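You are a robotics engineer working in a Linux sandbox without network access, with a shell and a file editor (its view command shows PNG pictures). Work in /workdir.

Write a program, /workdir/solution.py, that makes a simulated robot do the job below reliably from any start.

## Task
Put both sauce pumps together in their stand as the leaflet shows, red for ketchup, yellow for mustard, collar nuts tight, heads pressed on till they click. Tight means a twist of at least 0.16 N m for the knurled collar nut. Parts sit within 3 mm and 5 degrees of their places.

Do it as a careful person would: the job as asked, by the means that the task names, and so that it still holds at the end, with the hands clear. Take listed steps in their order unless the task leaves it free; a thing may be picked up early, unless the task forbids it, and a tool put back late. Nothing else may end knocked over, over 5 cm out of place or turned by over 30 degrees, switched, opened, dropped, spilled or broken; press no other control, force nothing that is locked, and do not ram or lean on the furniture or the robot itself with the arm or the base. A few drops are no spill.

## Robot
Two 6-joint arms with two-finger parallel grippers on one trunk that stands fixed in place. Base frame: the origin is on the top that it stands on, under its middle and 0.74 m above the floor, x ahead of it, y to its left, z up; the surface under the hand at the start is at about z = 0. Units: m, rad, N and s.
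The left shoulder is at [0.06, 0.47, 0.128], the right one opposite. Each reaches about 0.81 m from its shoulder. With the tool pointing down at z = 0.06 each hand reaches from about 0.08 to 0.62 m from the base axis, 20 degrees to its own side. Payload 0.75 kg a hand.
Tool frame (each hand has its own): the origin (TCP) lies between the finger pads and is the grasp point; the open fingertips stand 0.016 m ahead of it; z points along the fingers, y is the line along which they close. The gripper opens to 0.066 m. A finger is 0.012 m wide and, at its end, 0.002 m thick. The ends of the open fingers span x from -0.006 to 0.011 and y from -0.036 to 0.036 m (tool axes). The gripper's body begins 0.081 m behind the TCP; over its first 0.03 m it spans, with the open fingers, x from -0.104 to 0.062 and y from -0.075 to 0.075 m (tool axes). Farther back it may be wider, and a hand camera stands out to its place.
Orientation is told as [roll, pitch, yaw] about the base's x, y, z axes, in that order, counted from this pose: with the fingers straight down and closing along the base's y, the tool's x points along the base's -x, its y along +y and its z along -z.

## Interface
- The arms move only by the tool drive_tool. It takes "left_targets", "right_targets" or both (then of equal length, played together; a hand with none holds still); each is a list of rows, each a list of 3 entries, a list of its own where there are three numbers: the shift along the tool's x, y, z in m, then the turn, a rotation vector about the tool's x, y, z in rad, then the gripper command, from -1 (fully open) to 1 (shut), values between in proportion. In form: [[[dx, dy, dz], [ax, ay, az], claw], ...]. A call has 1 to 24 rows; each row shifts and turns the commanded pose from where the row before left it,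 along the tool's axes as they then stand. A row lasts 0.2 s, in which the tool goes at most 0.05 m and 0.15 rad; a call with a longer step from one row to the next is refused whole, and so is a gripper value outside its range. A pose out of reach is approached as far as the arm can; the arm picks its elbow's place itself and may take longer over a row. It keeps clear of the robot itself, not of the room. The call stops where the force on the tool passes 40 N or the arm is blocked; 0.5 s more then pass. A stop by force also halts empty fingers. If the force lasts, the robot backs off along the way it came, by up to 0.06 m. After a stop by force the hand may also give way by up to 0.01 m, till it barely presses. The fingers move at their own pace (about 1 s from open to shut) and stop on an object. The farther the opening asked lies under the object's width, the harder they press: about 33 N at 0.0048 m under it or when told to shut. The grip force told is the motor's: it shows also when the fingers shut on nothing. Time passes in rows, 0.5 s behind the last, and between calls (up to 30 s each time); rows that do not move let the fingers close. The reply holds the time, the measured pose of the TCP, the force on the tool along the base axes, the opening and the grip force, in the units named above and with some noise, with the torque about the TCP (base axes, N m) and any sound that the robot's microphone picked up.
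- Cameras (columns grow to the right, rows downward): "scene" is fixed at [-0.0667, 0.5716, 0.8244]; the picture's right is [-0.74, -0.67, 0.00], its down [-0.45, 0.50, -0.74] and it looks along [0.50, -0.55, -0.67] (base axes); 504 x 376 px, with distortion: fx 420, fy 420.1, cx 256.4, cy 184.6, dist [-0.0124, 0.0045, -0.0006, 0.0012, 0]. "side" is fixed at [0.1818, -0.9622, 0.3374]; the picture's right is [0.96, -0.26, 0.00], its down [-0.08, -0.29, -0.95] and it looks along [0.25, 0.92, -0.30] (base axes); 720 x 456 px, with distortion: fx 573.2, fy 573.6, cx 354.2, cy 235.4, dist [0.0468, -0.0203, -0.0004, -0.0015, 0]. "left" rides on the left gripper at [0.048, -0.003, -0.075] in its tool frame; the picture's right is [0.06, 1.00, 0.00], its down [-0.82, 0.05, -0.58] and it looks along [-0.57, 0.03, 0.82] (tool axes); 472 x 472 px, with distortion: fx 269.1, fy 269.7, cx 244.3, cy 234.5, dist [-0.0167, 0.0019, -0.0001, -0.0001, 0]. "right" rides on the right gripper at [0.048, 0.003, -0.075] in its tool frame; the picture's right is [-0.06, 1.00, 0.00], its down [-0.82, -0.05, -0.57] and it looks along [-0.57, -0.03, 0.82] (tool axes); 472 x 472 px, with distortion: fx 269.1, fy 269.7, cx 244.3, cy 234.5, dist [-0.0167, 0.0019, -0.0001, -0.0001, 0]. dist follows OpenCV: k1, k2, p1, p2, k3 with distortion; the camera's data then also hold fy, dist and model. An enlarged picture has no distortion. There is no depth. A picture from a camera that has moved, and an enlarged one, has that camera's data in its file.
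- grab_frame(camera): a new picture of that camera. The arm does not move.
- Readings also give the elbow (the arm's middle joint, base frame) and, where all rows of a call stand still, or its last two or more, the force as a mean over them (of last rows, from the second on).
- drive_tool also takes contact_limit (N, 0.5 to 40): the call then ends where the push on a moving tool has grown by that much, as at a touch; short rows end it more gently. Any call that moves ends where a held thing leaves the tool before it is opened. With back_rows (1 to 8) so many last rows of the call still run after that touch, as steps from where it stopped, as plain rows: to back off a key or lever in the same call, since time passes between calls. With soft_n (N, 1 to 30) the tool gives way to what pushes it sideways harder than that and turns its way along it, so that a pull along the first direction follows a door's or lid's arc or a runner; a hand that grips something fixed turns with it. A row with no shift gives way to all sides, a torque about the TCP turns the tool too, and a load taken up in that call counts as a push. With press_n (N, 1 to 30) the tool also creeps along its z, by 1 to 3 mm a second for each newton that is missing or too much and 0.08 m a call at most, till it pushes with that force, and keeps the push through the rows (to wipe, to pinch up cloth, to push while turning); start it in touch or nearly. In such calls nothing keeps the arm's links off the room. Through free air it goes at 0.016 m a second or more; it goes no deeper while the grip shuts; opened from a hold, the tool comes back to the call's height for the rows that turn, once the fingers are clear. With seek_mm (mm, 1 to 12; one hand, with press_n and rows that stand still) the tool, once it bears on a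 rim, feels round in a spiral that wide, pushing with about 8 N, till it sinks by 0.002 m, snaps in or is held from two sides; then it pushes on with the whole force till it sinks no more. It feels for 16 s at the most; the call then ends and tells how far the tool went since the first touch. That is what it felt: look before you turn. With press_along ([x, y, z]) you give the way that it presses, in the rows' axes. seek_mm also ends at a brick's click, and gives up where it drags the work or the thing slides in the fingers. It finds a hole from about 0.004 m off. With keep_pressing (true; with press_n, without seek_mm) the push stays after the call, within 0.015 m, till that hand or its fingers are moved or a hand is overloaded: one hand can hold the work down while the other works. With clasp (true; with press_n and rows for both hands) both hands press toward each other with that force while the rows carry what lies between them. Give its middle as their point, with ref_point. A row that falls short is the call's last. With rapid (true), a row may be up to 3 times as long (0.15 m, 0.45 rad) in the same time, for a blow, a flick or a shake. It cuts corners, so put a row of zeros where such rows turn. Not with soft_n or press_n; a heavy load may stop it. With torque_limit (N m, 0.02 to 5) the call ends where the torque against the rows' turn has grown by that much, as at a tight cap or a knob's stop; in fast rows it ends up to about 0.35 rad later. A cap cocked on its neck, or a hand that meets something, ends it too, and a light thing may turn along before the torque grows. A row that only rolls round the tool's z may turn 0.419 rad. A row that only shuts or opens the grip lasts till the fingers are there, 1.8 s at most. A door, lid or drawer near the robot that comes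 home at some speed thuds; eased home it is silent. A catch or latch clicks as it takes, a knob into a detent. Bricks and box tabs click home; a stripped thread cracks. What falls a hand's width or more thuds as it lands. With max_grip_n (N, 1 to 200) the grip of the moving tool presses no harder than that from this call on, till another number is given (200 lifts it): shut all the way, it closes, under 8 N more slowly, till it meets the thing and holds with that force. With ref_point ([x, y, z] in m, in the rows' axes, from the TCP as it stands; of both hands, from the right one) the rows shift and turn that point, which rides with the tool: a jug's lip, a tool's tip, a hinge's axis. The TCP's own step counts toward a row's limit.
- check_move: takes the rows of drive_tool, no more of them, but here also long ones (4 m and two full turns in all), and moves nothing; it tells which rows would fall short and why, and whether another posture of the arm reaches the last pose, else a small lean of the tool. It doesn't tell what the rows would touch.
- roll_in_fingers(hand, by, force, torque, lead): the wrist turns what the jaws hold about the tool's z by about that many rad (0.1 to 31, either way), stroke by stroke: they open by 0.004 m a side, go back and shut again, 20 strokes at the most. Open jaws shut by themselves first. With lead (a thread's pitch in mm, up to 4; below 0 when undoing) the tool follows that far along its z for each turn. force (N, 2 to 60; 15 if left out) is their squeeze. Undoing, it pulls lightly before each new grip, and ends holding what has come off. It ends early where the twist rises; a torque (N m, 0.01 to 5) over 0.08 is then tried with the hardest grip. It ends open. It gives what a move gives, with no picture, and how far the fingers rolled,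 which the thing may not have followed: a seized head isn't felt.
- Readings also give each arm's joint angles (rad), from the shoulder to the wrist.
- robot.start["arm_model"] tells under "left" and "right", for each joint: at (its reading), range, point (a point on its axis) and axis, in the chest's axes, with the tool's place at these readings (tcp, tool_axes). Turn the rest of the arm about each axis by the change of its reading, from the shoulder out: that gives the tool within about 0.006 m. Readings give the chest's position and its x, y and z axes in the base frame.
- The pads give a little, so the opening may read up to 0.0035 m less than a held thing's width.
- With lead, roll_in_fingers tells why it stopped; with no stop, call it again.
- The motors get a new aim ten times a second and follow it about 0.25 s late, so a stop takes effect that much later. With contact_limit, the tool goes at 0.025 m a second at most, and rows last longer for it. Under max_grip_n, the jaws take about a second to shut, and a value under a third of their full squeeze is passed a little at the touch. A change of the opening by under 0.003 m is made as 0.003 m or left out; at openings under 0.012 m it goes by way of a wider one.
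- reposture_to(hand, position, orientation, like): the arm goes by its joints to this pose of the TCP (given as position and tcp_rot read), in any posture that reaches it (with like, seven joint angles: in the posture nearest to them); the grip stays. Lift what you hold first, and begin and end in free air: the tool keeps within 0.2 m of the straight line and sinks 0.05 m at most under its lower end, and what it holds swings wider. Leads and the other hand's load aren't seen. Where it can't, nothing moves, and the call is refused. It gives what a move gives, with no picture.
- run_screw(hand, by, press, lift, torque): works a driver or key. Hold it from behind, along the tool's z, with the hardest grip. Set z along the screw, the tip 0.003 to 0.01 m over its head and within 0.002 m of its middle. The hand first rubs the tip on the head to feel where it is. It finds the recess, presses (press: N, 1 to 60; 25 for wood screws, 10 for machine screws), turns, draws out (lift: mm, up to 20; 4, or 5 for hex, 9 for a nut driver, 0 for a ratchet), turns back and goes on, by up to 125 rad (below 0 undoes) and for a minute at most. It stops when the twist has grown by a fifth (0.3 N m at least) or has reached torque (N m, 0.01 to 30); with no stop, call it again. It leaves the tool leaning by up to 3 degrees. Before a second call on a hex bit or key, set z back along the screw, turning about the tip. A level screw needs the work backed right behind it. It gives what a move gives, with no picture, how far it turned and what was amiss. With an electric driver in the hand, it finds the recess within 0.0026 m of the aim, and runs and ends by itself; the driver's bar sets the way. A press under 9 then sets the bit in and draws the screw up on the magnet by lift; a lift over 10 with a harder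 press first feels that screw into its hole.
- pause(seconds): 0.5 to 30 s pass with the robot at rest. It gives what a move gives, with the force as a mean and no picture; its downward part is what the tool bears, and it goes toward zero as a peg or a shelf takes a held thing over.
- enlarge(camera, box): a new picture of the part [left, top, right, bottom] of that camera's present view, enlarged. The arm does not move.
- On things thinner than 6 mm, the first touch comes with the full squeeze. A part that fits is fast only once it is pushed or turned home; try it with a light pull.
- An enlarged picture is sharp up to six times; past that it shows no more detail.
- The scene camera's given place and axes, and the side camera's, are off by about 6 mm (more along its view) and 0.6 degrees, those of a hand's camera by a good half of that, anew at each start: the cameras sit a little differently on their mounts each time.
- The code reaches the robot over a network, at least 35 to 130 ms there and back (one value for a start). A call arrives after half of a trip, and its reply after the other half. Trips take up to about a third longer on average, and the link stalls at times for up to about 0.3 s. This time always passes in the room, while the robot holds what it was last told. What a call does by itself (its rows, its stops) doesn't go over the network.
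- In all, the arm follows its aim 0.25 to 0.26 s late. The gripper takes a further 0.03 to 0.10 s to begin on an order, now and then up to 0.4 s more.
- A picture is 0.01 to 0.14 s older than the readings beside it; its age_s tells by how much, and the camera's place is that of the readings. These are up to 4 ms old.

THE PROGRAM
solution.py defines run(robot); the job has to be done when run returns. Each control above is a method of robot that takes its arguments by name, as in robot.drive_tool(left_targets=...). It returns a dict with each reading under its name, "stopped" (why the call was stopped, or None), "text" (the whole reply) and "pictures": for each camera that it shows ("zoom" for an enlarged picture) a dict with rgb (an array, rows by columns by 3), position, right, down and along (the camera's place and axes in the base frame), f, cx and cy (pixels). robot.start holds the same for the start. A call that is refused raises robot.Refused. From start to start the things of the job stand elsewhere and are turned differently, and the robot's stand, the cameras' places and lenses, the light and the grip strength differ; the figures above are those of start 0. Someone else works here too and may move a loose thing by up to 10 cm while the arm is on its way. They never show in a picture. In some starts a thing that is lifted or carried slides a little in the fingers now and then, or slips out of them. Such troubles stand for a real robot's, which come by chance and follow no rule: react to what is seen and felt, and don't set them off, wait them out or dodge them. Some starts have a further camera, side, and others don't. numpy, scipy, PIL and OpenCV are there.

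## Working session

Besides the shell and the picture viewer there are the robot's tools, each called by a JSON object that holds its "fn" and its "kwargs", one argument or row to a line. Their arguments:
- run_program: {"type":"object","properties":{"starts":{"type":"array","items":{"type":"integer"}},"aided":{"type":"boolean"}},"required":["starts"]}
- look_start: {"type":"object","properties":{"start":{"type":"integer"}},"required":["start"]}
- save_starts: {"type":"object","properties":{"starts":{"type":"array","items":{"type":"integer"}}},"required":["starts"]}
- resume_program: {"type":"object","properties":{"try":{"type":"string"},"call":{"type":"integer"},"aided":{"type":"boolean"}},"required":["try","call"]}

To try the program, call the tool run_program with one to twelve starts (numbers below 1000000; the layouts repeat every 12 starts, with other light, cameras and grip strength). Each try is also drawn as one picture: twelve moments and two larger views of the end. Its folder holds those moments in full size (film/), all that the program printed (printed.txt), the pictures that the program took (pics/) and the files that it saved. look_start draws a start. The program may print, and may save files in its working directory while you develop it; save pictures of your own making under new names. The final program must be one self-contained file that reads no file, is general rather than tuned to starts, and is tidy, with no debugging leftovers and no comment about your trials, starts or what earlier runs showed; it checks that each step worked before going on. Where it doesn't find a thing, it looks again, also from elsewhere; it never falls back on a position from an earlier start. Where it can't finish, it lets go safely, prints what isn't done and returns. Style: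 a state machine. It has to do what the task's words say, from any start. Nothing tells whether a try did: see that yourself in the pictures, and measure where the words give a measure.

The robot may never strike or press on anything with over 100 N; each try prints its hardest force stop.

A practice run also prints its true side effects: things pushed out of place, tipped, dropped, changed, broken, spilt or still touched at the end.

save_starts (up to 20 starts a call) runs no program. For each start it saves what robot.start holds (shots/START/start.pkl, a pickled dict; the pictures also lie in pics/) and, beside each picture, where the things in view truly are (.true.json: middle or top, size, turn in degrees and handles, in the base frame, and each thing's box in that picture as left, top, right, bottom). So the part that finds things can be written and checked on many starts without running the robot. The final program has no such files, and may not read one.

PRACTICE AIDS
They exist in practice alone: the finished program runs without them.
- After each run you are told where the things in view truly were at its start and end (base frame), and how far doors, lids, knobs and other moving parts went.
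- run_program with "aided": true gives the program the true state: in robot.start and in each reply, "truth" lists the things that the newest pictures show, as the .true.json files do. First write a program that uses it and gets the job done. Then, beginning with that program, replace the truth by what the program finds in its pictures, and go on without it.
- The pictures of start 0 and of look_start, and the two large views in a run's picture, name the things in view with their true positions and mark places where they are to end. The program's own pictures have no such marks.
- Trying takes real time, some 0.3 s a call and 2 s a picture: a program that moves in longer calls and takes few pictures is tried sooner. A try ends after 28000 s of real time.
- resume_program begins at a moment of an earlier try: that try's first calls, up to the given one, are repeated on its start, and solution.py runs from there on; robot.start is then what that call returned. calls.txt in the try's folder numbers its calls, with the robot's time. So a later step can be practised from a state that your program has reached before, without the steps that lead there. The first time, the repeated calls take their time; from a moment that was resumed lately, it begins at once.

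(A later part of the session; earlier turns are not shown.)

```bash
cd /workdir && cat src/00_head.py src/10_geometry.py src/20_kinematics.py src/30_shapes.py src/40_atlas.py
```

```text
"""Twin sauce pump: puts both pumps together in their stand, in the leaflet's order.

The hand cameras find each part by fitting a model of its edges.  A Kalman filter joins these
fits into one map of the parts and learns on the way how far each arm truly lies from its
readings.  A state machine (class Job) picks, carries, sets in and checks one part after another.
Lengths are in m and angles in rad unless a name says otherwise.
"""
import contextlib
import itertools
import math
from typing import NamedTuple

import cv2
import numpy as np
from scipy.spatial.transform import Rotation

MM = 0.001
DEG = math.pi / 180
X, Y, Z = np.eye(3)


class Trouble(Exception):
    """A step did not work; the text tells what was found."""


class NoWay(Trouble):
    """An arm can't get there; it has not moved."""


class Lost(Trouble):
    """A thing is not where the map has it."""

    def __init__(self, thing):
        super().__init__(f"{thing} is not where it was")
        self.thing = thing
# ---------------------------------------------------------------- rigid motions (4 x 4 matrices)

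def first(entries):
    return entries[0]


def norm(v):
    return float(np.linalg.norm(v))


def unit(v):
    return np.asarray(v, float) / max(norm(v), 1e-12)


def wrap(angle, period=2 * math.pi):
    return (angle + period / 2) % period - period / 2


def skew(v):
    return np.array([[0, -v[2], v[1]], [v[2], 0, -v[0]], [-v[1], v[0], 0]])


def rot(vector):
    return cv2.Rodrigues(np.asarray(vector, float))[0]


def rotvec(matrix):
    return Rotation.from_matrix(matrix[:3, :3]).as_rotvec()


def pose(point=(0, 0, 0), axes=np.eye(3)):
    out = np.eye(4)
    out[:3, :3], out[:3, 3] = axes, point
    return out


def flat(x=0.0, y=0.0, z=0.0, yaw=0.0):
    return pose((x, y, z), rot(Z * yaw))


def inv(frame):
    return pose(-frame[:3, :3].T @ frame[:3, 3], frame[:3, :3].T)


def apply(frame, points):
    return np.asarray(points) @ frame[:3, :3].T + frame[:3, 3]


def nudge(frame, step):
    """The frame shifted by step[:3] and turned about its own origin by step[3:], in outer axes."""
    return pose(frame[:3, 3] + step[:3], rot(step[3:]) @ frame[:3, :3])


def between(start, end):
    """The step that nudges start onto end."""
    return np.r_[end[:3, 3] - start[:3, 3], rotvec(end[:3, :3] @ start[:3, :3].T)]


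def shifted(frame, shift):
    return pose(frame[:3, 3] + shift, frame[:3, :3])


def lever(offset):
    """Turns a step of a frame into the step of a point fixed to it at this offset."""
    out = np.eye(6)
    out[:3, 3:] = -skew(offset)
    return out


def both(axes):
    return np.kron(np.eye(2), axes[:3, :3])


def spread(*sigmas):
    return np.diag(np.square(sigmas))


def heading(vector):
    return math.atan2(vector[1], vector[0])


def lean(frame):
    """How far the frame's z is from straight up."""
    return math.acos(min(1.0, frame[2, 2]))


DOWN = np.diag([-1.0, 1.0, -1.0])


def tool_axes(azimuth, tilt=0.0):
    """Fingers down, leaning by tilt toward azimuth; the camera looks that way too."""
    return rot(Z * azimuth) @ rot(-Y * tilt) @ DOWN
# ---------------------------------------------------------------- one arm's joints

class Chain:
    """Six joints: waist, shoulder, elbow and a wrist whose three axes meet in one point."""

    def __init__(self, model, chest):
        self.used = [i for i, axis in enumerate(model["axis"]) if any(axis)]
        self.limits = np.array(model["range"])[self.used]
        self.axes = np.array([unit(model["axis"][i]) for i in self.used])
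        self.points = np.array(model["point"])[self.used] + chest
        self.tool = pose(np.add(model["tcp"], chest), Rotation.from_matrix(np.transpose(model["tool_axes"])).as_matrix())
        axes, self.points, self.tool = self.links(-np.array(model["at"])[self.used])
        self.axes = np.round(axes)
        self.signs = self.axes.sum(1)
        self.shoulder, elbow, self.wrist = self.points[[1, 2, 4]]
        self.upper, self.fore = elbow - self.shoulder, self.wrist - elbow
        self.span = norm(self.upper) + norm(self.fore)

    def links(self, joints):
        """Every joint's axis and place, and the tool's pose."""
        frame, axes, points = np.eye(4), [], []
        for axis, point, angle in zip(self.axes, self.points, joints):
            axes.append(frame[:3, :3] @ axis)
            points.append(apply(frame, point))
            turn = rot(axis * angle)
            frame = frame @ pose(point - turn @ point, turn)
        return np.array(axes), np.array(points), frame @ self.tool

    def forward(self, joints):
        return self.links(joints)[2]

    def inverse(self, goal):
        """Joints for a tool pose with the elbow up and the wrist unflipped; None if out of reach."""
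        motion = goal @ inv(self.tool)
        to_wrist = apply(motion, self.wrist) - self.shoulder
        a, b, c = norm(self.upper), norm(self.fore), norm(to_wrist)
        if not abs(a - b) + 0.05 < c < a + b - 0.002:
            return None
        waist = heading(to_wrist)
        rise = math.atan2(to_wrist[2], math.hypot(*to_wrist[:2]))
        upper = rise + math.acos((a * a + c * c - b * b) / (2 * a * c))
        fore = rise - math.acos((b * b + c * c - a * a) / (2 * b * c))
        shoulder = math.atan2(self.upper[2], self.upper[0]) - upper
        elbow = math.atan2(self.fore[2], self.fore[0]) - fore - shoulder
        hand = (rot(Z * waist) @ rot(Y * (shoulder + elbow))).T @ motion[:3, :3]
        along = int(np.argmax(abs(self.axes[3])))
        angles = Rotation.from_matrix(hand).as_euler("XYX" if along == 0 else "ZYZ")
        return np.r_[waist, shoulder, elbow, angles] * self.signs

    def slope(self, joints):
        """The tool's step for each joint's turn."""
        axes, points, tool = self.links(joints)
        return np.r_[np.cross(axes, tool[:3, 3] - points).T, axes.T]

    def loads(self, joints):
        """About the torque (N m) that the arm's weight puts on each joint."""
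        axes, points, tool = self.links(joints)
        masses = [(0.8, (points[1] + points[2]) / 2, 2), (0.7, (points[2] + points[4]) / 2, 3),
                  (0.9, apply(tool, (0, 0, -0.11)), 6)]
        loads = np.zeros(6)
        for mass, centre, carriers in masses:
            arms = centre - points[:carriers]
            loads[:carriers] += 9.81 * mass * (axes[:carriers, 1] * arms[:, 0] - axes[:carriers, 0] * arms[:, 1])
        return loads

    def stretch(self, joints):
        """The wrist's distance from the shoulder, as a share of the most."""
        return norm(self.upper + rot(self.axes[2] * joints[2]) @ self.fore) / self.span

    def allows(self, joints):
        """Whether the joints are clear of their ends and neither elbow nor wrist is nearly straight."""
        inside = (joints > self.limits[:, 0] + 0.08).all() and (joints < self.limits[:, 1] - 0.08).all()
        return inside and self.stretch(joints) < 0.985 and joints[4] > 0.25
# ---------------------------------------------------------------- the parts' shapes (given in mm)

def steps(low, high, pitch):
    return np.linspace(low, high, max(2, int(math.ceil((high - low) / pitch)) + 1))


def grid(*ranges):
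    return np.array(list(itertools.product(*ranges)), float)


def circle(count):
    angles = np.linspace(0, 2 * math.pi, count, endpoint=False)
    return np.c_[np.cos(angles), np.sin(angles), np.zeros(count)]


class Shape:
    """Edges and coloured spots to match in pictures, and solids that hide things and must not be touched."""

    def __init__(self):
        self.points, self.tangents, self.cloud = np.zeros((3, 0, 3))
        self.tubes, self.balls, self.boxes, self.drums, self.spots = [], [], [], [], []

    def paint(self, colour, points):
        """Marks points of this colour; None stands for the pump's own."""
        self.spots += [(np.multiply(point, MM), colour) for point in points]

    def curve(self, points, tangents):
        self.points = np.r_[self.points, np.asarray(points) * MM]
        self.tangents = np.r_[self.tangents, np.broadcast_to(tangents, np.shape(points))]

    def line(self, start, end, count):
        way = np.subtract(end, start)
        self.curve(start + (np.arange(count)[:, None] + 0.5) / count * way, unit(way))

    def rectangle(self, xs, ys, z, pitch, corner=0.0):
        for y in ys:
            self.line((xs[0] + corner, y, z), (xs[1] - corner, y, z), round((xs[1] - xs[0]) / pitch))
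        for x in xs:
            self.line((x, ys[0] + corner, z), (x, ys[1] - corner, z), round((ys[1] - ys[0]) / pitch))

    def square(self, half, z, pitch, corner=0.0):
        self.rectangle((-half, half), (-half, half), z, pitch, corner)

    def ring(self, radius, z, count):
        self.curve(circle(count) * radius + Z * z, np.cross(Z, circle(count)))

    def tube(self, start, end, radius, count):
        self.tubes.append((np.multiply(start, MM), np.multiply(end, MM), radius * MM, count))

    def box(self, xs, ys, zs):
        self.boxes.append(np.sort([xs, ys, zs]).T * MM)
        xs, ys, zs = (steps(low, high, 8 * MM) for low, high in self.boxes[-1].T)
        self.cloud = np.r_[self.cloud, grid(xs, ys, zs[-1:]), grid(xs[[0, -1]], ys[[0, -1]], zs[:-1])]

    def drum(self, radius, low, high):
        self.drums.append(np.multiply((radius, low, high), MM))
        rings = [circle(8 + int(radius / 1.5)) * radius + Z * z for z in steps(low, high, 10)]
        self.cloud = np.r_[self.cloud, np.concatenate(rings + [[Z * high]]) * MM]

    def bounds(self):
        """Boxes round all the solids."""
        return np.array(self.boxes + [[(-r, -r, low), (r, r, high)] for r, low, high in self.drums])

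    def edges(self, eye):
        """Points and tangents of all edges, with the outlines of round parts as seen from eye."""
        points, tangents = [self.points], [self.tangents]
        for start, end, radius, count in self.tubes:
            axis = unit(end - start)
            sight = eye - start - axis * ((eye - start) @ axis)
            near = min(radius / norm(sight), 0.999)
            side = np.cross(axis, unit(sight)) * math.sqrt(1 - near * near)
            middle = start + (np.arange(count)[:, None] + 0.5) / count * (end - start) + radius * near * unit(sight)
            points += [middle + radius * side, middle - radius * side]
            tangents.append(np.tile(axis, (2 * count, 1)))
        for centre, radius, count in self.balls:
            sight, near = unit(eye - centre), radius / norm(eye - centre)
            across = unit(np.cross(sight, (0.6, 0.8, 0)))
            spokes = circle(count)[:, :2] @ [across, np.cross(sight, across)]
            points.append(centre + radius * (near * sight + math.sqrt(1 - near * near) * spokes))
            tangents.append(np.cross(sight, spokes))
        return np.concatenate(points), np.concatenate(tangents)

    def hides(self, points, eye, skin=0.4 * MM):
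        """Which of the points lie behind a solid, seen from eye."""
        ray = eye - points
        ray = np.where(abs(ray) < 1e-9, 1e-9, ray)
        hidden = np.zeros(len(points), bool)
        for low, high in self.boxes:
            a, b = (low + skin - points) / ray, (high - skin - points) / ray
            hidden |= np.maximum(np.minimum(a, b).max(1), 0) < np.minimum(np.maximum(a, b).min(1), 1)
        for radius, low, high in self.drums:
            square, mixed = (ray[:, :2] ** 2).sum(1), (ray[:, :2] * points[:, :2]).sum(1)
            root = np.sqrt(np.maximum(mixed ** 2 - square * ((points[:, :2] ** 2).sum(1) - (radius - skin) ** 2), 0))
            a, b = (low + skin - points[:, 2]) / ray[:, 2], (high - skin - points[:, 2]) / ray[:, 2]
            enter = np.maximum.reduce([(-mixed - root) / square, np.minimum(a, b), 0 * a])
            leave = np.minimum.reduce([(-mixed + root) / square, np.maximum(a, b), 1 + 0 * a])
            hidden |= enter < leave
        return hidden


BAY_X = {"red": -56.1, "yellow": 56.1}
BAY_Y, BAY_FLOOR = 9.4, 8.5


def stand_shape():
    shape = Shape()
    shape.rectangle((-112, 112), (-65.5, 65.5), BAY_FLOOR, 7)
    shape.box((-112, 112), (-65.5, 65.5), (0, BAY_FLOOR))
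    for colour, x in BAY_X.items():
        shape.paint(colour, grid((x - 28, x, x + 28), (-56, -45), [BAY_FLOOR]))
        for half in (38.5, 42.3):
            shape.rectangle((x - half, x + half), (BAY_Y - half, BAY_Y + half), 41, 7)
        shape.rectangle((x - 36.8, x + 36.8), (-61.1, -39.7), BAY_FLOOR, 5)
        front = BAY_Y - 42.3
        shape.line((x - 37.1, front, 12.8), (x + 37.1, front, 12.8), 12)
        for side in (-1, 1):
            shape.line((x + side * 37.1, front, 12.8), (x + side * 37.1, front, 40.2), 5)
            shape.box((x + side * 38.5, x + side * 42.3), (BAY_Y - 42.3, BAY_Y + 42.3), (0, 41))
            shape.box((x - 42.3, x + 42.3), (BAY_Y + side * 38.5, BAY_Y + side * 42.3), (0, 41))
    return shape


def rack_shape():
    shape = Shape()
    shape.rectangle((-91.7, 50.4), (-24, 24), 19.5, 4)
    shape.line((90.4, -24, 5), (90.4, 24, 5), 12)
    for y in (-24, 24):
        shape.line((50.4, y, 5), (90.4, y, 5), 10)
        shape.line((-91.7, y, 0), (90.4, y, 0), 24)
    shape.box((-91.7, 50.4), (-24, 24), (0, 19.5))
    shape.box((50.4, 90.4), (-24, 24), (0, 5))
    return shape


def jar_shape():
    shape = Shape()
    shape.square(37.5, 79.5, 4, corner=6)
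    shape.square(34.5, 79.5, 4, corner=6)
    shape.square(37.5, 0.5, 5, corner=6)
    for x, y in grid((-32.5, 32.5), (-32.5, 32.5)):
        shape.tube((x, y, 4), (x, y, 76), 5, 12)
    for side in (-1, 1):
        shape.box((side * 34.5, side * 37.5), (-34, 34), (0, 80))
        shape.box((-34, 34), (side * 34.5, side * 37.5), (0, 80))
    shape.box((-35.5, 35.5), (-35.5, 35.5), (0, 76))
    return shape


def lid_shape():
    shape = Shape()
    shape.square(40, 10.6, 3.5)
    shape.ring(17.1, 27, 30)
    shape.ring(15.3, 27, 30)
    shape.tube((0, 0, 13), (0, 0, 25), 18, 4)
    shape.paint("dark", grid((-30, 30), (-30, 30), [10.6]))
    shape.box((-40, 40), (-40, 40), (7, 10.6))
    shape.drum(17.5, 0, 27)
    return shape


def barrel_shape():
    shape = Shape()
    shape.tube((0, 0, 3), (0, 0, 88), 14, 24)
    shape.ring(14, 0.5, 24)
    shape.ring(17.5, 93, 30)
    shape.ring(14, 104, 30)
    shape.ring(11.9, 104, 30)
    shape.ring(10.8, 103, 30)
    shape.drum(14, 0, 103)
    shape.drum(17.5, 90, 93)
    return shape


def ball_shape():
    shape = Shape()
    shape.balls.append((np.zeros(3), 7 * MM, 36))
    shape.paint("green", [(0, 0, 6)])
    shape.drum(6, -7, 6)
    return shape


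def spring_shape():
    shape = Shape()
    shape.tube((0, 0, 2), (0, 0, 54), 9.75, 20)
    shape.ring(9.75, 55, 30)
    shape.drum(9.75, 0, 56)
    return shape


def piston_shape():
    shape = Shape()
    shape.tube((0, 0, 18), (0, 0, 73), 5.8, 24)
    shape.tube((0, 0, 76), (0, 0, 86), 4.7, 5)
    shape.ring(3.8, 88, 16)
    shape.ring(10.4, 15, 32)
    shape.paint(None, [(0, 0, 87)])
    shape.drum(10.4, 0, 15)
    shape.drum(5.8, 15, 74.5)
    shape.drum(4.7, 74.5, 87)
    return shape


def nut_shape():
    shape = Shape()
    shape.ring(20, 26, 48)
    shape.ring(6.6, 26, 36)
    shape.tube((0, 0, 3), (0, 0, 20), 23, 4)
    shape.drum(23, 0, 22)
    shape.drum(20, 22, 26)
    return shape


def head_shape():
    shape = Shape()
    shape.ring(15.3, 23.3, 36)
    shape.ring(15.8, 0.5, 36)
    shape.tube((0, 0, 2), (0, 0, 22), 15.8, 6)
    shape.tube((0, -19, 16), (0, -50, 16), 4.5, 18)
    shape.paint(None, [*(circle(4) * 9 + Z * 23.3), *grid([0], (-24, -34, -44, -52), [20])])
    shape.drum(15.6, 0, 23.3)
    shape.box((-4, 4), (-59, -16), (12, 20))
    return shape


def leaflet_shape():
    shape, board = Shape(), pose(axes=rot(X * 60 * DEG))
    shape.rectangle((-212, 212), (7.6, 308), 0, 9)
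    for up in (103.5, 190.6, 278):
        shape.line((-203, up, 0), (203, up, 0), 36)
    for x in (-101.4, 0, 101.4):
        shape.line((x, 103.5, 0), (x, 278, 0), 16)
    shape.points, shape.tangents = apply(board, shape.points), apply(board, shape.tangents)
    shape.paint("red", apply(board, [(95, 58, 0), (95, 27, 0), (-60, 30, 0), (-42, 86, 0), (-178, 220, 0)]))
    shape.paint("yellow", apply(board, [(155, 58, 0), (155, 27, 0), (-8, 28, 0), (-6, 82, 0), (-137, 212, 0)]))
    shape.box((-212, 212), (0, 170), (0, 4))
    shape.cloud = np.r_[shape.cloud[::5], apply(board, grid(steps(-216, 216, 14), steps(0, 312, 14), [4]) * MM)]
    return shape


SHAPES = {"stand": stand_shape(), "rack": rack_shape(), "jar": jar_shape(), "lid": lid_shape(),
          "barrel": barrel_shape(), "ball": ball_shape(), "spring": spring_shape(),
          "piston": piston_shape(), "nut": nut_shape(), "head": head_shape(), "leaflet": leaflet_shape()}

FINGER_TIP = 16 * MM
FINGER_SLABS = [((8, 16), (-5, 9.5), 5.5), ((0, 8), (-8, 11), 9), ((-14, 0), (-13, 14), 15),
                ((-34, -14), (-22, 20), 26), ((-81, -34), (-34, 27), 28)]
HAND_BOXES = [((-31, 31), (-81, 81), (-116, -76)), ((34, 70), (-24, 24), (-104, -66)),
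              ((-126, -31), (-31, 31), (-151, -80)), ((-45, 45), (-45, 45), (-235, -110))]


def finger_shape(opening):
    """Both fingers in the tool's frame."""
    shape, half = Shape(), opening / MM / 2
    for side in (-1, 1):
        inner, outer = np.array([-2.18, side * half, 16]), np.array([7.76, side * (half + 1.83), 16])
        shape.line(inner, (7.76, side * half, 16), 10)
        shape.line(inner, inner + np.array([-0.359, side * 0.1, -1]) * 45, 24)
        shape.line(outer, outer + np.array([0.205, side * 0.42, -1]) * 26, 16)
    return shape


def hand_boxes(opening):
    """Boxes round the fingers, the gripper's body and its cameras, in the tool's frame."""
    half = opening / MM / 2
    fingers = [(xs, (side * half, side * (half + thick)), zs) for zs, xs, thick in FINGER_SLABS for side in (-1, 1)]
    return np.sort(fingers + HAND_BOXES).transpose(0, 2, 1) * MM
# ---------------------------------------------------------------- the map

class Atlas:
    """One Kalman filter over the errors of every pose and of both arms."""

    def __init__(self):
        self.cov, self.members = np.zeros((0, 0)), []

    def enrol(self, member, cov):
        size = len(self.cov)
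        self.cov = np.pad(self.cov, (0, len(cov)))
        self.cov[size:, size:] = cov
        self.members.append(member)
        return slice(size, size + len(cov))

    def fade(self, at, keep, fresh):
        """Scales these errors by keep and adds new ones."""
        self.cov[at] *= keep
        self.cov[:, at] *= keep
        self.cov[at, at] += fresh

    def save(self):
        return self.cov.copy(), [dict(vars(member)) for member in self.members]

    def restore(self, saved):
        self.cov = saved[0].copy()
        for member, state in zip(self.members, saved[1]):
            vars(member).update(state)

    def doubt(self, slope):
        return slope @ self.cov @ slope.T

    def correct(self, slope, information, pull):
        """Takes in a measurement of slope @ errors, given in information form."""
        shared = self.cov @ slope.T
        gain = shared @ np.linalg.inv(np.eye(len(slope)) + information @ slope @ shared)
        self.cov -= gain @ information @ shared.T
        self.cov = (self.cov + self.cov.T) / 2
        step = gain @ pull
        for member in self.members:
            member.absorb(step[member.at])


class Body:
    """A pose that hangs on a parent: another body, an arm, or the table (None)."""

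    def __init__(self, atlas, parent, local, cov):
        self.atlas, self.parent, self.local = atlas, parent, local
        self.at = atlas.enrol(self, cov)

    def absorb(self, step):
        self.local = nudge(self.local, step)

    @property
    def pose(self):
        return self.parent.pose @ self.local if self.parent else self.local

    def slope(self):
        """How the pose in the room depends on the atlas's errors."""
        if self.parent:
            base = self.parent.pose
            slope = lever(base[:3, :3] @ self.local[:3, 3]) @ self.parent.slope()
        else:
            base, slope = np.eye(4), np.zeros((6, len(self.atlas.cov)))
        slope[:, self.at] += both(base)
        return slope

    def seen_from(self, other):
        """The pose in the other's frame, and its slope."""
        here, there = self.pose, other.pose
        return inv(there) @ here, both(there).T @ (self.slope() - lever(here[:3, 3] - there[:3, 3]) @ other.slope())

    def settle(self, parent, local, cov):
        """Starts afresh on a new parent."""
        self.parent, self.local = parent, local
        self.atlas.fade(self.at, 0.0, cov)

    def loosen(self, cov):
        self.atlas.fade(self.at, 1.0, cov)


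class Thing(Body):
    """A part, a rack, the stand or the leaflet; its origin is the middle of its foot (of a ball, its centre)."""

    def __init__(self, atlas, kind, colour=None):
        super().__init__(atlas, None, np.eye(4), np.zeros((6, 6)))
        self.kind, self.colour, self.shape = kind, colour, SHAPES[kind]
        self.home, self.play, self.firm = None, None, False

    def __str__(self):
        return f"the {self.colour} pump's {self.kind}" if self.colour else f"the {self.kind}"

    def lineage(self):
        """What it rests in, from the lowest up, and itself."""
        return (self.parent.lineage() if isinstance(self.parent, Thing) else []) + [self]

    def family(self):
        """Itself and all that rests in it."""
        return [thing for thing in self.atlas.members if isinstance(thing, Thing) and self in thing.lineage()]

    def rest_in(self, parent, home, play):
        """Puts it in a seat, where it has this much play."""
        self.home, self.play = home, play
        self.settle(parent, home, play)

    def shake(self, keep=0.6):
        """After a touch it may have slid on the table, or within its play."""
        if self.parent is None:
            self.loosen(sliding(1 * MM, 0.5 * DEG))
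        else:
            self.local = nudge(self.home, keep * between(self.home, self.local))
            self.atlas.fade(self.at, keep, self.play * (1 - keep ** 2))


def sliding(shift, turn):
    return spread(shift, shift, 0, 0, 0, turn)


def on_table(shift, turn):
    return spread(shift, shift, 0.2 * MM, 0.1 * DEG, 0.1 * DEG, turn)


def loose(shift, turn):
    return spread(shift, shift, shift, turn, turn, turn)
```

```bash
cd /workdir && cat src/50_vision.py src/60_arm.py
```

```text
# ---------------------------------------------------------------- fitting shapes to pictures

BINS = 8


def picture_pose(picture):
    axes = np.transpose([picture["right"], picture["down"], picture["along"]])
    return pose(picture["position"], Rotation.from_matrix(axes).as_matrix())


def direction_bin(vectors):
    return np.round(np.arctan2(vectors[..., 1], vectors[..., 0]) * BINS / math.pi).astype(int) % BINS


class Lens:
    """A pinhole camera's picture plane."""

    def __init__(self, picture):
        self.focal, self.centre = picture["f"], np.array([picture["cx"], picture["cy"]])
        self.size = np.array(np.shape(picture["rgb"])[1::-1])

    def project(self, points):
        return points[..., :2] / np.maximum(points[..., 2:], 1e-3) * self.focal + self.centre

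    def shows(self, points, border=3):
        spots = self.project(points)
        return (points[..., 2] > 0.02) & (spots > border).all(-1) & (spots < self.size - 1 - border).all(-1)

    def rays(self, spots):
        spots = (np.asarray(spots, float) - self.centre) / self.focal
        return np.concatenate([spots, np.ones_like(spots[..., :1])], -1)

    def trace(self, frame, points, tangents):
        """For edge points of a thing at frame: spots, normals, and the spots' slopes for a step of the frame."""
        placed = apply(frame, points)
        depth = np.maximum(placed[:, 2:], 1e-3)
        by_shift = np.zeros((len(points), 2, 3))
        by_shift[:, 0, 0] = by_shift[:, 1, 1] = 1
        by_shift[:, :, 2] = -placed[:, :2] / depth
        by_shift *= (self.focal / depth)[:, None]
        by_turn = np.cross((placed - frame[:3, 3])[:, None], by_shift)
        along = np.einsum("nij,nj->ni", by_shift, tangents @ frame[:3, :3].T)
        normals = along[:, ::-1] * (-1, 1) / (np.linalg.norm(along, axis=1, keepdims=True) + 1e-9)
        return self.project(placed), normals, np.concatenate([by_shift, by_turn], 2)


class View(Lens):
    """An undistorted picture with its gradients and, per direction, the distance to the nearest edge."""

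    def __init__(self, picture):
        super().__init__(picture)
        self.rgb = np.asarray(picture["rgb"], np.uint8)
        smooth = cv2.GaussianBlur(self.rgb.astype(np.float32), (0, 0), 0.9)
        level = cv2.GaussianBlur(smooth.mean(2), (0, 0), 5)[..., None] + 30
        self.gx, self.gy = (cv2.Sobel(smooth, cv2.CV_32F, *order, scale=1 / 8) / level for order in ((1, 0), (0, 1)))
        xx, xy, yy = ((a * b).sum(2) for a, b in ((self.gx, self.gx), (self.gx, self.gy), (self.gy, self.gy)))
        self.faint = max(0.014, 2.5 * float(np.percentile(np.sqrt(xx + yy), 30)))
        scale = 100 * math.sqrt(3) / self.faint
        scaled = [np.clip(g * scale, -32000, 32000).astype(np.int16) for g in (self.gx, self.gy)]
        edges = cv2.Canny(*scaled, 100, 180, L2gradient=True) > 0
        turn = np.arctan2(2 * xy, xx - yy) / 2 * BINS / math.pi
        blanks = [(~edges | (abs(wrap(turn - k, BINS)) > 0.95)).astype(np.uint8) for k in range(BINS)]
        self.distance = np.minimum([cv2.distanceTransform(blank, cv2.DIST_L2, 3) for blank in blanks], 999).astype(np.float16)
        red, green, blue = smooth.transpose(2, 0, 1) + 4
        table = np.median(smooth[:self.size[1] // 3].sum(2))
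        self.colours = {"red": (red > 1.6 * green) & (red > 1.6 * blue),
                        "yellow": (green > 1.9 * blue) & (red > green) & (red < 1.6 * green),
                        "green": (green > 1.25 * red) & (green > 1.1 * blue),
                        "dark": smooth.sum(2) < 0.75 * table}

    def pixels(self, spots):
        return tuple(np.clip(np.rint(spots[..., i]).astype(np.intp), 0, self.size[i] - 1) for i in (1, 0))

    def nearness(self, spots, bins, reach):
        """1 on an edge of the right direction, falling to 0 beyond reach pixels."""
        y, x = self.pixels(spots)
        return np.exp(-0.5 * np.square(np.minimum(self.distance[bins, y, x].astype(np.float32) / reach, 9)))

    def crossings(self, spots, normals, reach):
        """How far along each normal the likeliest edge lies, and how clear it is (0 to 1)."""
        offsets = np.arange(-reach - 0.5, reach + 0.6, 0.5)
        places = (spots[:, None] + offsets[:, None] * normals[:, None]).astype(np.float32)
        gx, gy = (cv2.remap(g, places, None, cv2.INTER_LINEAR) for g in (self.gx, self.gy))
        nx, ny = normals[:, None, :1], normals[:, None, 1:]
        profile = np.linalg.norm(gx * nx + gy * ny, axis=2) - np.linalg.norm(gx * ny - gy * nx, axis=2)
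        middle = profile[:, 1:-1]
        peaks = (middle >= profile[:, :-2]) & (middle > profile[:, 2:]) & (middle > self.faint)
        merit = peaks * np.sqrt(np.clip(middle, 0, 8 * self.faint)) * np.exp(-0.5 * (offsets[1:-1] / (0.6 * reach)) ** 2)
        rows, best = np.arange(len(spots)), merit.argmax(1) + 1
        before, peak, after = (profile[rows, best + k] for k in (-1, 0, 1))
        found = merit.max(1) > 0
        offset = offsets[best] + 0.25 * (before - after) / np.minimum(before - 2 * peak + after, -1e-9)
        return np.where(found, offset, 0), found * np.clip(peak / (2.5 * self.faint), 0, 1)


class Fit:
    """The step, likely under cov, that lays a thing's visible edges best onto a view's edges."""

    SCATTER = 1.2
    FLOOR = spread(0.1 * MM, 0.1 * MM, 0.2 * MM, 0.15 * DEG, 0.15 * DEG, 0.1 * DEG)
    SIZE_ERROR = 0.15 * MM

    def __init__(self, view, frame, cov, points, tangents):
        self.view, self.frame, self.points, self.tangents = view, frame, points, tangents
        farther = np.r_[apply(frame, points.mean(0)), 0, 0, 0] * self.SIZE_ERROR / norm(points.std(0))
        floor = self.FLOOR + np.outer(farther, farther)
        self.cov = cov + floor
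        self.prior = np.linalg.inv(self.cov)
        _, self.quality, self.step, information, pull = max(map(self.refine, self.search()), key=lambda fit: fit[0])
        soften = np.linalg.inv(np.eye(6) + information @ floor)
        self.information, self.pull = soften @ information, soften @ pull
        self.surprise = math.sqrt(self.step @ self.prior @ self.step)

    def search(self):
        """A few different good steps, found by annealing a cloud of guesses."""
        thin = slice(None, None, 1 + len(self.points) // 160)
        spots, normals, slopes = self.view.trace(self.frame, self.points[thin], self.tangents[thin])
        across, bins = np.einsum("ni,nij->nj", normals, slopes), direction_bin(normals)
        stiffness = across.T @ across / len(across)
        self.blur = math.sqrt(np.trace(stiffness @ self.cov))
        reach = max(1.5, 0.4 * self.blur)
        random = np.random.default_rng(0)
        guesses = random.standard_normal((2000 if reach > 3 else 500, 6)) @ np.linalg.cholesky(self.cov).T * 1.3
        guesses[0] = 0
        while True:
            moved = spots + (guesses @ slopes.reshape(-1, 6).T).reshape(len(guesses), -1, 2)
            merit = self.view.nearness(moved, bins, reach).mean(1) - 0.004 * ((guesses @ self.prior) * guesses).sum(1)
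            ranked = guesses[np.argsort(-merit)[:300]]
            last, reach = reach < 1.3, max(1.2, 0.7 * reach)
            kept = self.distinct(ranked, stiffness, 1.5 if last else 0.7 * reach, 3 if last else 24)
            if last:
                return kept
            jitter = np.linalg.cholesky(np.linalg.inv(2 * self.prior + 3 * stiffness / reach ** 2))
            guesses = np.r_[kept, np.repeat(kept, 30, 0) + random.standard_normal((30 * len(kept), 6)) @ jitter.T]

    @staticmethod
    def distinct(ranked, stiffness, apart, count):
        kept = []
        while len(ranked) and len(kept) < count:
            kept.append(ranked[0])
            gaps = ranked - ranked[0]
            ranked = ranked[((gaps @ stiffness) * gaps).sum(1) > apart ** 2]
        return np.array(kept)

    def refine(self, step):
        """Robust least squares from this step: merit, quality, step, information and pull."""
        for reach in (4, 3, 3, 2, 2, 2):
            spots, normals, slopes = self.view.trace(nudge(self.frame, step), self.points, self.tangents)
            across = np.einsum("ni,nij->nj", normals, slopes)
            offsets, clear = self.view.crossings(spots, normals, reach)
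            weights = clear / (1 + (offsets / (0.4 * reach)) ** 2) / self.SCATTER ** 2
            information = across.T @ (across * weights[:, None])
            pull = across.T @ (weights * (offsets + across @ step))
            step = np.linalg.solve(information + self.prior, pull)
        quality = float(np.mean(np.minimum(2 * clear, 1) * np.exp(-0.5 * (offsets / 1.2) ** 2)))
        return quality - 0.004 * step @ self.prior @ step, quality, step, information, pull
# ---------------------------------------------------------------- one arm

class Arm:
    """Moves one arm by its joints, against their friction, and knows where its tool truly is."""

    ERRORS = spread(*[2 * DEG] * 3, *[4 * DEG] * 3, *[0.004, 0.006, 0.02, 0.02], *[2 * MM] * 3, *[0.4 * DEG] * 3)
    STRAY = loose(0.7 * MM, 0.15 * DEG)
    MOUNT = spread(3.5 * MM, 3.5 * MM, 5.5 * MM, 0.5 * DEG, 0.5 * DEG, 0.5 * DEG)
    SAG = np.array([0, 0.0033, 0.0005, 0.003, 0.003, 0])
    FRICTION = np.array([0.0018, 0.003, 0.002, 0.002, 0.002, 0.0015])
    FRICTION_BY_LOAD = 0.0013
    STIFFNESS = 280.0
    OPEN = 66 * MM

    def __init__(self, robot, atlas, side):
        self.robot, self.atlas, self.side, self.heard = robot, atlas, side, ""
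        start = robot.start
        self.chain = Chain(start["arm_model"][side], np.array(start["chest position"]))
        self.errors = np.zeros(22)
        self.at = atlas.enrol(self, np.pad(self.ERRORS, (0, 6)) + np.pad(self.STRAY, (16, 0)))
        self.joints = np.array(start[side + "_joint angles"])[self.chain.used]
        self.read(start)
        picture = start["pictures"][side]
        self.lens = Lens(picture)
        self.mount = inv(self.chain.forward(self.joints)) @ picture_pose(picture)
        self.camera = Body(atlas, self, self.mount, self.MOUNT)
        self.command, self.claw, self.held = self.joints.copy(), -1.0, None
        self.way, self.slip = np.zeros(6), -self.SAG * self.chain.loads(self.joints)

    # Where the tool truly is.

    def read(self, reply):
        self.reply, self.opening = reply, reply[self.side + "_grip_width"]
        self.heard += str(reply.get("heard", ""))
        axes = Rotation.from_euler("xyz", reply[self.side + "_tcp_rot"]).as_matrix() @ DOWN
        self.place(np.array(reply[self.side + "_joint angles"])[self.chain.used], pose(reply[self.side + "_position"], axes))

    def place(self, near, reading):
        """Takes the joints next to near that give this reading of the tool's pose."""
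        self.stand_at(near + np.linalg.lstsq(self.chain.slope(near), between(self.chain.forward(near), reading), 0.01)[0])

    def stand_at(self, joints):
        """Reckons with these joint readings; the part of the error that goes with the posture fades."""
        way = norm(joints - self.joints)
        keep = math.exp(-way / 0.5) * (0.93 if way > 0.003 else 1)
        self.atlas.fade(slice(self.at.stop - 6, self.at.stop), keep, self.STRAY * (1 - keep ** 2))
        self.errors = np.r_[self.errors[:16], self.errors[16:] * keep]
        self.joints = joints
        self.pose = self.tool_at(joints)

    def absorb(self, step):
        self.errors = self.errors + step
        self.pose = self.tool_at(self.joints)

    def bend(self, joints):
        return self.errors[:6] + self.chain.loads(joints) * np.r_[0, self.errors[6:10], 0]

    def drift(self, frame):
        return lever(frame[:3, 3] - self.chain.shoulder) @ self.errors[10:16] + self.errors[16:]

    def tool_at(self, joints):
        frame = self.chain.forward(joints + self.bend(joints))
        return nudge(frame, self.drift(frame))

    def joints_for(self, goal):
        """The joint readings that put the tool truly at goal; None where the arm can't work."""
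        joints = self.chain.inverse(nudge(goal, -self.drift(goal)))
        if joints is None:
            return None
        joints = joints - self.bend(joints)
        return joints if self.chain.allows(joints) else None

    def slope(self):
        by_joint = self.chain.slope(self.joints + self.bend(self.joints))
        slope = np.zeros((6, len(self.atlas.cov)))
        slope[:, self.at] = np.c_[by_joint, (by_joint * self.chain.loads(self.joints))[:, 1:5],
                                  lever(self.pose[:3, 3] - self.chain.shoulder), np.eye(6)]
        return slope

    def picture(self, box=None):
        """A view of this part of the hand camera's picture."""
        box = [0, 0, *self.lens.size] if box is None else box
        picture = self.robot.enlarge(camera=self.side, box=[int(edge) for edge in box])["pictures"]["zoom"]
        self.place(self.joints, picture_pose(picture) @ inv(self.mount))
        return View(picture)

    # Moving.  A joint trails its command by its sag and by its friction, which acts against its way.

    def lag(self, joints):
        loads = self.chain.loads(joints)
        return self.slip + self.SAG * loads - self.way * (self.FRICTION + self.FRICTION_BY_LOAD * abs(loads))

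    def call(self, rows, **options):
        for start in range(0, len(rows), 24):
            self.read(self.robot.drive_tool(**{self.side + "_targets": rows[start:start + 24]}, **options))
            if self.reply["stopped"]:
                self.anchor()
                raise Trouble(f"the {self.side} arm was stopped: {self.reply['stopped']}")

    def anchor(self):
        """After a stop, the robot takes the measured pose for its command."""
        self.command, self.slip = self.joints.copy(), np.zeros(6)

    def rows_to(self, command, pace):
        """Rows that take the command there along a line in the joints, easing in and out."""
        probes = [self.chain.forward(self.command + (command - self.command) * k / 8) for k in range(9)]
        hops = np.array([between(a, b) for a, b in zip(probes, probes[1:])])
        count = math.ceil(12 * max(np.linalg.norm(hops[:, :3], axis=1).max() / pace,
                                   np.linalg.norm(hops[:, 3:], axis=1).max() / (3 * pace), 0.01))
        share = np.linspace(0, 1, count + 1)
        frames = [self.chain.forward(self.command + (command - self.command) * s) for s in share ** 2 * (3 - 2 * share)]
        self.command = command
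        hops = [inv(a) @ b for a, b in zip(frames, frames[1:])]
        return [[hop[:3, 3].tolist(), rotvec(hop).tolist(), self.claw] for hop in hops]

    def still(self, count):
        return [[[0.0] * 3, [0.0] * 3, self.claw]] * count

    def drive(self, path, pace=0.02, learn=0.7):
        """Moves through these joint readings, and learns from how far it then trails."""
        rows = []
        for last, joints in zip([self.joints] + path, path):
            self.way = np.clip(self.way + (joints - last) / 0.002, -1, 1)
            rows += self.rows_to(joints - self.lag(joints), pace)
        self.call(rows + self.still(1))
        self.slip += learn * (self.joints - self.command - self.lag(self.joints))

    def line_to(self, goal, pitch=0.015):
        """Joint readings along the straight way to goal."""
        step = between(self.pose, goal)
        count = max(1, math.ceil(norm(step[:3]) / pitch), math.ceil(norm(step[3:]) / 0.2))
        path = [self.joints_for(nudge(self.pose, step * (k + 1) / count)) for k in range(count)]
        if any(joints is None for joints in path):
            raise NoWay(f"the {self.side} arm can't reach there")
        return path

    def move(self, goal, within=3 * MM, tries=4, point=(0, 0, 0)):
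        """Goes straight to goal and corrects till this point of the tool is that near sideways."""
        for attempt in range(tries + 1):
            miss, turn = apply(goal, point) - apply(self.pose, point), between(self.pose, goal)[3:]
            level, square = abs(miss[2]) < within + 0.7 * MM, norm(turn) < 0.3 * DEG + 5 * within
            if norm(miss[:2]) < within and level and square or attempt == tries:
                return norm(miss[:2])
            axes = self.pose[:3, :3] if square and norm(miss) < 4 * MM else goal[:3, :3]
            self.drive(self.line_to(pose(apply(goal, point) - axes @ point, axes)))

    def lower(self, goal, strides, point=(0, 0, 0), give=4 * MM):
        """Goes down on goal's plumb line by these strides; stops where it stays behind by give.

        Returns the height of this point of the tool over its place at goal."""
        def offset():
            return apply(self.pose, point) - apply(goal, point)

        aim, trim = offset()[2], np.zeros(3)
        for stride in strides:
            before, aim = offset()[2], aim - stride
            self.drive(self.line_to(shifted(goal, Z * aim + trim)), pace=0.008, learn=0.0)
            if before - offset()[2] > 0.6 * stride:
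                trim = np.clip(trim - offset() * (0.6, 0.6, 0), -3 * MM, 3 * MM)
            if offset()[2] - aim > give:
                break
        height = offset()[2]
        self.drive([self.joints], learn=0.0)
        return height

    def push(self, force):
        """Presses straight down with this much more force on what the fingertips touch; gives the force read."""
        torques = self.chain.slope(self.joints)[2] * -force
        self.call(self.rows_to(self.command + torques / self.STIFFNESS, 0.006) + self.still(2))
        return self.reply.get(self.side + "_mean force", self.reply[self.side + "_force"])[2]

    def roll(self, angle, twist):
        """Screws what lies between the open fingers; tells how far they rolled and whether the twist was reached."""
        self.call(self.still(1), max_grip_n=200)
        lead = math.copysign(3, angle)
        self.read(self.robot.roll_in_fingers(hand=self.side, by=angle, force=15, torque=twist, lead=lead))
        self.anchor()
        rolled, text = self.reply.get("fingers rolled", 0.0), self.reply["text"]
        self.open_to(self.OPEN)
        return rolled, "rose to the torque" in text

    def open_to(self, opening):
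        self.claw = float(np.clip(1 - 2 * opening / self.OPEN, -1, 1))
        self.call(self.still(3))

    def shut(self, force):
        self.claw = 1.0
        self.call(self.still(4), max_grip_n=force)
```

```bash
cd /workdir && cat src/70_eyes.py src/75_finder.py
```

```text
# ---------------------------------------------------------------- looking at the things

class Eyes:
    """Corrects the atlas from the hand cameras' pictures."""

    SURE, GOOD = 0.5, 0.78

    def __init__(self, atlas, things):
        self.atlas, self.things = atlas, things

    def visible(self, arm, thing, lens):
        """The thing's edge points and tangents that this lens of the arm's camera shows."""
        eye, frame = arm.camera.pose[:3, 3], thing.pose
        points, tangents = thing.shape.edges(apply(inv(frame), eye))
        placed = apply(frame, points)
        seen = lens.shows(apply(inv(arm.camera.pose), placed))
        fingers = Shape()
        fingers.boxes = hand_boxes(arm.opening)[:2 * len(FINGER_SLABS)]
        for shape, at in [(other.shape, other.pose) for other in self.things] + [(fingers, arm.pose)]:
            back = inv(at)
            seen[seen] = ~shape.hides(apply(back, placed[seen]), apply(back, eye))
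        return points[seen], tangents[seen]

    def frame_box(self, arm, things):
        """The square part of the picture that holds these things, wherever they may be."""
        low, high = [], []
        for thing in things:
            points, tangents = self.visible(arm, thing, arm.lens)
            if len(points):
                frame, slope = thing.seen_from(arm.camera)
                spots, _, slopes = arm.lens.trace(frame, points, tangents)
                margin = 6 + 2.5 * np.sqrt(np.einsum("nij,jk,nik->ni", slopes, self.atlas.doubt(slope), slopes))
                low.append((spots - margin).min(0))
                high.append((spots + margin).max(0))
        if not low:
            return None
        low, high = np.clip(np.min(low, 0), 0, None), np.minimum(np.max(high, 0), arm.lens.size)
        side = int(np.clip(max(high - low), arm.lens.size.min() / 4, arm.lens.size.min()))
        corner = np.clip((low + high - side) / 2, 0, arm.lens.size - side).astype(int)
        return [*corner, *(corner + side)]

    def fit(self, view, arm, thing):
        """The thing's fit to the view and the slope of its pose; None if too little of it shows."""
        points, tangents = self.visible(arm, thing, view)
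        if len(points) < 14:
            return None, None
        frame, slope = thing.seen_from(arm.camera)
        fit = Fit(view, frame, self.atlas.doubt(slope), points, tangents)
        return (fit, slope) if len(points) > min(2 * fit.blur, 55) else (None, None)

    def sure(self, fit, thing):
        return fit.quality > self.SURE + min(0.004 * fit.blur, 0.15) - (0.12 if thing.kind == "spring" else 0)

    def check(self, view, arm, thing, shifty=False):
        """The fit's quality, with the atlas corrected, if the thing is found; 0 if not; None if out of sight.

        A shifty thing that fits badly is also sought a little way off."""
        fit, slope = self.fit(view, arm, thing)
        if fit is None:
            return None
        if shifty and fit.quality < self.GOOD:
            saved = self.atlas.save()
            thing.loosen(loose(4 * MM, 6 * DEG) if thing.parent else sliding(8 * MM, 6 * DEG))
            wider, _ = self.fit(view, arm, thing)
            if wider is not None and wider.quality > fit.quality + 0.08 and self.sure(wider, thing):
                fit = wider
            else:
                self.atlas.restore(saved)
        if not self.sure(fit, thing):
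            return 0
        self.atlas.correct(slope, fit.information, fit.pull)
        return fit.quality

    def look(self, arm, things, frame=None):
        """Checks the things in one picture, enlarged round those in frame."""
        view = arm.picture(frame and self.frame_box(arm, frame))
        return {thing: self.check(view, arm, thing, shifty=not thing.firm) for thing in things}

    def calibrate(self, arm, views):
        """Finds the camera's place on the hand from the open fingers, which stay dark in all these views."""
        brightest = np.max([view.rgb for view in views], 0)
        view = View({"rgb": brightest, "f": views[0].focal, "cx": views[0].centre[0], "cy": views[0].centre[1]})
        shape = finger_shape(arm.opening)
        frame, slope = Body.seen_from(arm, arm.camera)
        seen = view.shows(apply(frame, shape.points))
        fit = Fit(view, frame, self.atlas.doubt(slope), shape.points[seen], shape.tangents[seen])
        if fit.quality > self.SURE:
            self.atlas.correct(slope, fit.information, fit.pull)
        return fit.quality > self.SURE
# ---------------------------------------------------------------- finding things on the table

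class Shot(NamedTuple):
    """A whole picture, and the joint readings that it was taken at."""
    arm: Arm
    joints: np.ndarray
    view: View


class Template:
    """The level edges and the coloured spots of a thing and its load, as they show from above."""

    def __init__(self, root):
        family = [(thing, inv(root.pose) @ thing.pose) for thing in root.family()]

        def open_above(points):
            return ~np.any([thing.shape.hides(apply(inv(at), points), apply(inv(at), Z * 3)) for thing, at in family], 0)

        points = np.concatenate([apply(at, thing.shape.points) for thing, at in family])
        tangents = np.concatenate([thing.shape.tangents @ at[:3, :3].T for thing, at in family])
        kept = np.flatnonzero(open_above(points) & (abs(tangents[:, 2]) < 0.1) & (points[:, 2] > 2 * MM))
        kept = kept[::1 + len(kept) // 70]
        self.points, self.tangents = points[kept], tangents[kept]
        along = abs(self.tangents[:, 0]) > abs(self.tangents[:, 1])
        self.groups = [group for group in (along, ~along) if group.any()]
        spots = [(apply(at, point), colour or thing.colour) for thing, at in family for point, colour in thing.shape.spots]
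        self.spots = [(point, colour) for point, colour in spots if open_above(point[None])[0]]
        self.radius = max(norm(point[:2]) for point in [*self.points, *(point for point, _ in self.spots)])
        self.cell = max(3 * MM, self.radius / 25)
        period = {"jar": math.pi / 2, "lid": math.pi / 2, "nut": 0.01}.get(root.kind, 2 * math.pi)
        self.yaws = steps(0, period, 1.5 * self.cell / self.radius)[:-1]

    def match(self, view, camera, free, centre, reach):
        """The best few scores and poses on the table within reach of centre; only free pixels count."""
        rim, half = math.ceil(self.radius / self.cell) + 1, math.ceil(reach / self.cell)
        line = np.arange(-half - rim, half + rim + 1) * self.cell
        cells = np.stack(np.meshgrid(line + centre[0], line + centre[1], [0.0], indexing="ij"), -1)[:, :, 0]
        planes, layers = {}, {}

        def plane(height):
            if height not in planes:
                points = apply(inv(camera), cells + Z * height).astype(np.float32)
                spots = view.project(points)
                planes[height] = points, spots, view.shows(points) & free[view.pixels(spots)]
            return planes[height]

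        def layer(height, channel):
            points, spots, usable = plane(height)
            if isinstance(channel, str):
                painted = view.colours[channel][view.pixels(spots)] & usable
                return np.minimum(2 * cv2.blur(painted.astype(np.float32), (3, 3)), 1)
            along = (rot(Z * channel * math.pi / BINS) @ X) @ camera[:3, :3]
            across = (along[:2] * points[..., 2:] - points[..., :2] * along[2])[..., ::-1] * (-1, 1)
            near = view.nearness(spots, direction_bin(across), 0.8 * self.cell * view.focal / abs(points[..., 2]))
            near = (near * usable).astype(np.float32)
            return near - cv2.blur(near, (9, 9))

        def mean(marks):
            total = np.zeros((2 * half + 1, 2 * half + 1), np.float32)
            for point, channel in marks:
                key = round(point[2] / self.cell) * self.cell, channel
                if key not in layers:
                    layers[key] = layer(*key)
                i, j = rim + np.rint(point[:2] / self.cell).astype(int)
                total += layers[key][i:i + len(total), j:j + len(total)]
            return total / max(len(marks), 1)

        scores = []
        for turn in (rot(Z * yaw) for yaw in self.yaws):
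            sides = [mean(list(zip(self.points[group] @ turn.T, direction_bin(self.tangents[group] @ turn.T))))
                     for group in self.groups]
            edges = 0.75 * np.min(sides, 0) + 0.25 * np.max(sides, 0)
            scores.append(edges + 0.5 * mean([(turn @ point, colour) for point, colour in self.spots]))
        best, turns, found = np.max(scores, 0), np.argmax(scores, 0), []
        for _ in range(3):
            i, j = np.unravel_index(best.argmax(), best.shape)
            found.append((float(best[i, j]), flat(*cells[i + rim, j + rim], self.yaws[turns[i, j]])))
            best[max(i - 6, 0):i + 7, max(j - 6, 0):j + 7] = -1
        return found


class Finder:
    """Finds a thing in some shots; it counts as found only where two of them agree on it."""

    def __init__(self, eyes):
        self.eyes, self.atlas = eyes, eyes.atlas

    def free_pixels(self, shot):
        """The pixels that neither a known thing nor a finger covers."""
        arm, free = shot.arm, np.ones(shot.view.size[::-1], np.uint8)
        fingers = hand_boxes(arm.opening)[:2 * len(FINGER_SLABS)]
        clouds = [apply(thing.pose, thing.shape.cloud) for thing in self.eyes.things]
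        for cloud in clouds + [apply(arm.pose, grid(*box.T)) for box in fingers]:
            spots = shot.view.project(apply(inv(arm.camera.pose), cloud)).clip(-5000, 5000)
            cv2.fillConvexPoly(free, cv2.convexHull(spots.astype(np.int32)), 0)
        return cv2.erode(free, np.ones((5, 5))) > 0

    def guesses(self, template, shots, near):
        found = []
        for shot in shots:
            shot.arm.stand_at(shot.joints)
            camera = shot.arm.camera.pose
            centre, reach = near or (camera[:3, 3] + 0.3 * camera[:3, 2], 0.33 + template.radius)
            matches = template.match(shot.view, camera, self.free_pixels(shot), centre, reach)
            found += [(score, shot, frame) for score, frame in matches if score > 0.15]
        return sorted(found, key=lambda guess: -guess[0])[:10]

    @staticmethod
    def painted(template, thing, shot):
        """Whether each of the thing's colours shows at about half of its spots or more."""
        frame, view, shown = inv(shot.arm.camera.pose) @ thing.pose, shot.view, {}
        for point, colour in template.spots:
            around = view.project(apply(frame, point)) + grid((-1.5, 0, 1.5), (-1.5, 0, 1.5))
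            shown.setdefault(colour, []).append(view.colours[colour][view.pixels(around)].any())
        return all(np.mean(spots) > 0.39 for spots in shown.values())

    def confirm(self, template, thing, lead, shots):
        """Fits the thing where the template matched in the lead shot, then checks it in the others."""
        lead.arm.stand_at(lead.joints)
        frame, slope = thing.seen_from(lead.arm.camera)
        sight, up = unit(frame[:3, 3]), frame[:3, 2]
        matched = np.zeros((6, 6))
        matched[:3, :3] = (np.eye(3) - np.outer(sight, sight)) / (1.2 * template.cell) ** 2
        matched[3:, 3:] = np.outer(up, up) / (4 * DEG) ** 2
        self.atlas.correct(slope, matched, np.zeros(6))
        quality = self.eyes.check(lead.view, lead.arm, thing)
        if not quality or not self.painted(template, thing, lead):
            return False

        agreed = self.votes(thing, [shot for shot in shots if shot is not lead])
        return bool(agreed) and quality + max(agreed) > (1.15 if template.spots else 1.35)

    def votes(self, thing, shots, shifty=False):
        """The qualities of the thing's good fits to these shots, unless most that should show it don't."""
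        def shown(shot):
            shot.arm.stand_at(shot.joints)
            return len(self.eyes.visible(shot.arm, thing, shot.view)[0])

        votes = [self.eyes.check(shot.view, shot.arm, thing, shifty) for shot in sorted(shots, key=shown, reverse=True) if shown(shot)]
        agreed = [vote for vote in votes if vote]
        return agreed if len(agreed) > votes.count(0) / 2 else []

    def attempt(self, thing, shots, test):
        """Keeps what test does to the atlas, and the thing on the map, only if it comes out true."""
        family, saved, now = thing.family(), self.atlas.save(), {shot.arm: shot.arm.joints for shot in shots}
        self.eyes.things += [member for member in family if member not in self.eyes.things]
        if not test():
            self.forget(thing)
            self.atlas.restore(saved)
            return False
        for arm, joints in now.items():
            arm.stand_at(joints)
        return True

    def forget(self, thing):
        self.eyes.things[:] = [other for other in self.eyes.things if other not in thing.family()]

    def recheck(self, thing, shots):
        """Whether the thing is where the atlas has it, or nearly."""
        return self.attempt(thing, shots, lambda: sum(sorted(self.votes(thing, shots, True))[-2:]) > 1.3)

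    def find(self, thing, shots, near=None):
        """Looks for a thing that stands on the table, anywhere or within near = (centre, reach)."""
        def stands(shot, frame):
            thing.settle(None, frame, on_table(0.1, 30 * DEG))
            return self.confirm(template, thing, shot, shots)

        self.forget(thing)
        template, saved = Template(thing), self.atlas.save()
        guesses = self.guesses(template, shots, near)
        self.atlas.restore(saved)
        return any(self.attempt(thing, shots, lambda: stands(shot, frame)) for _, shot, frame in guesses)
```

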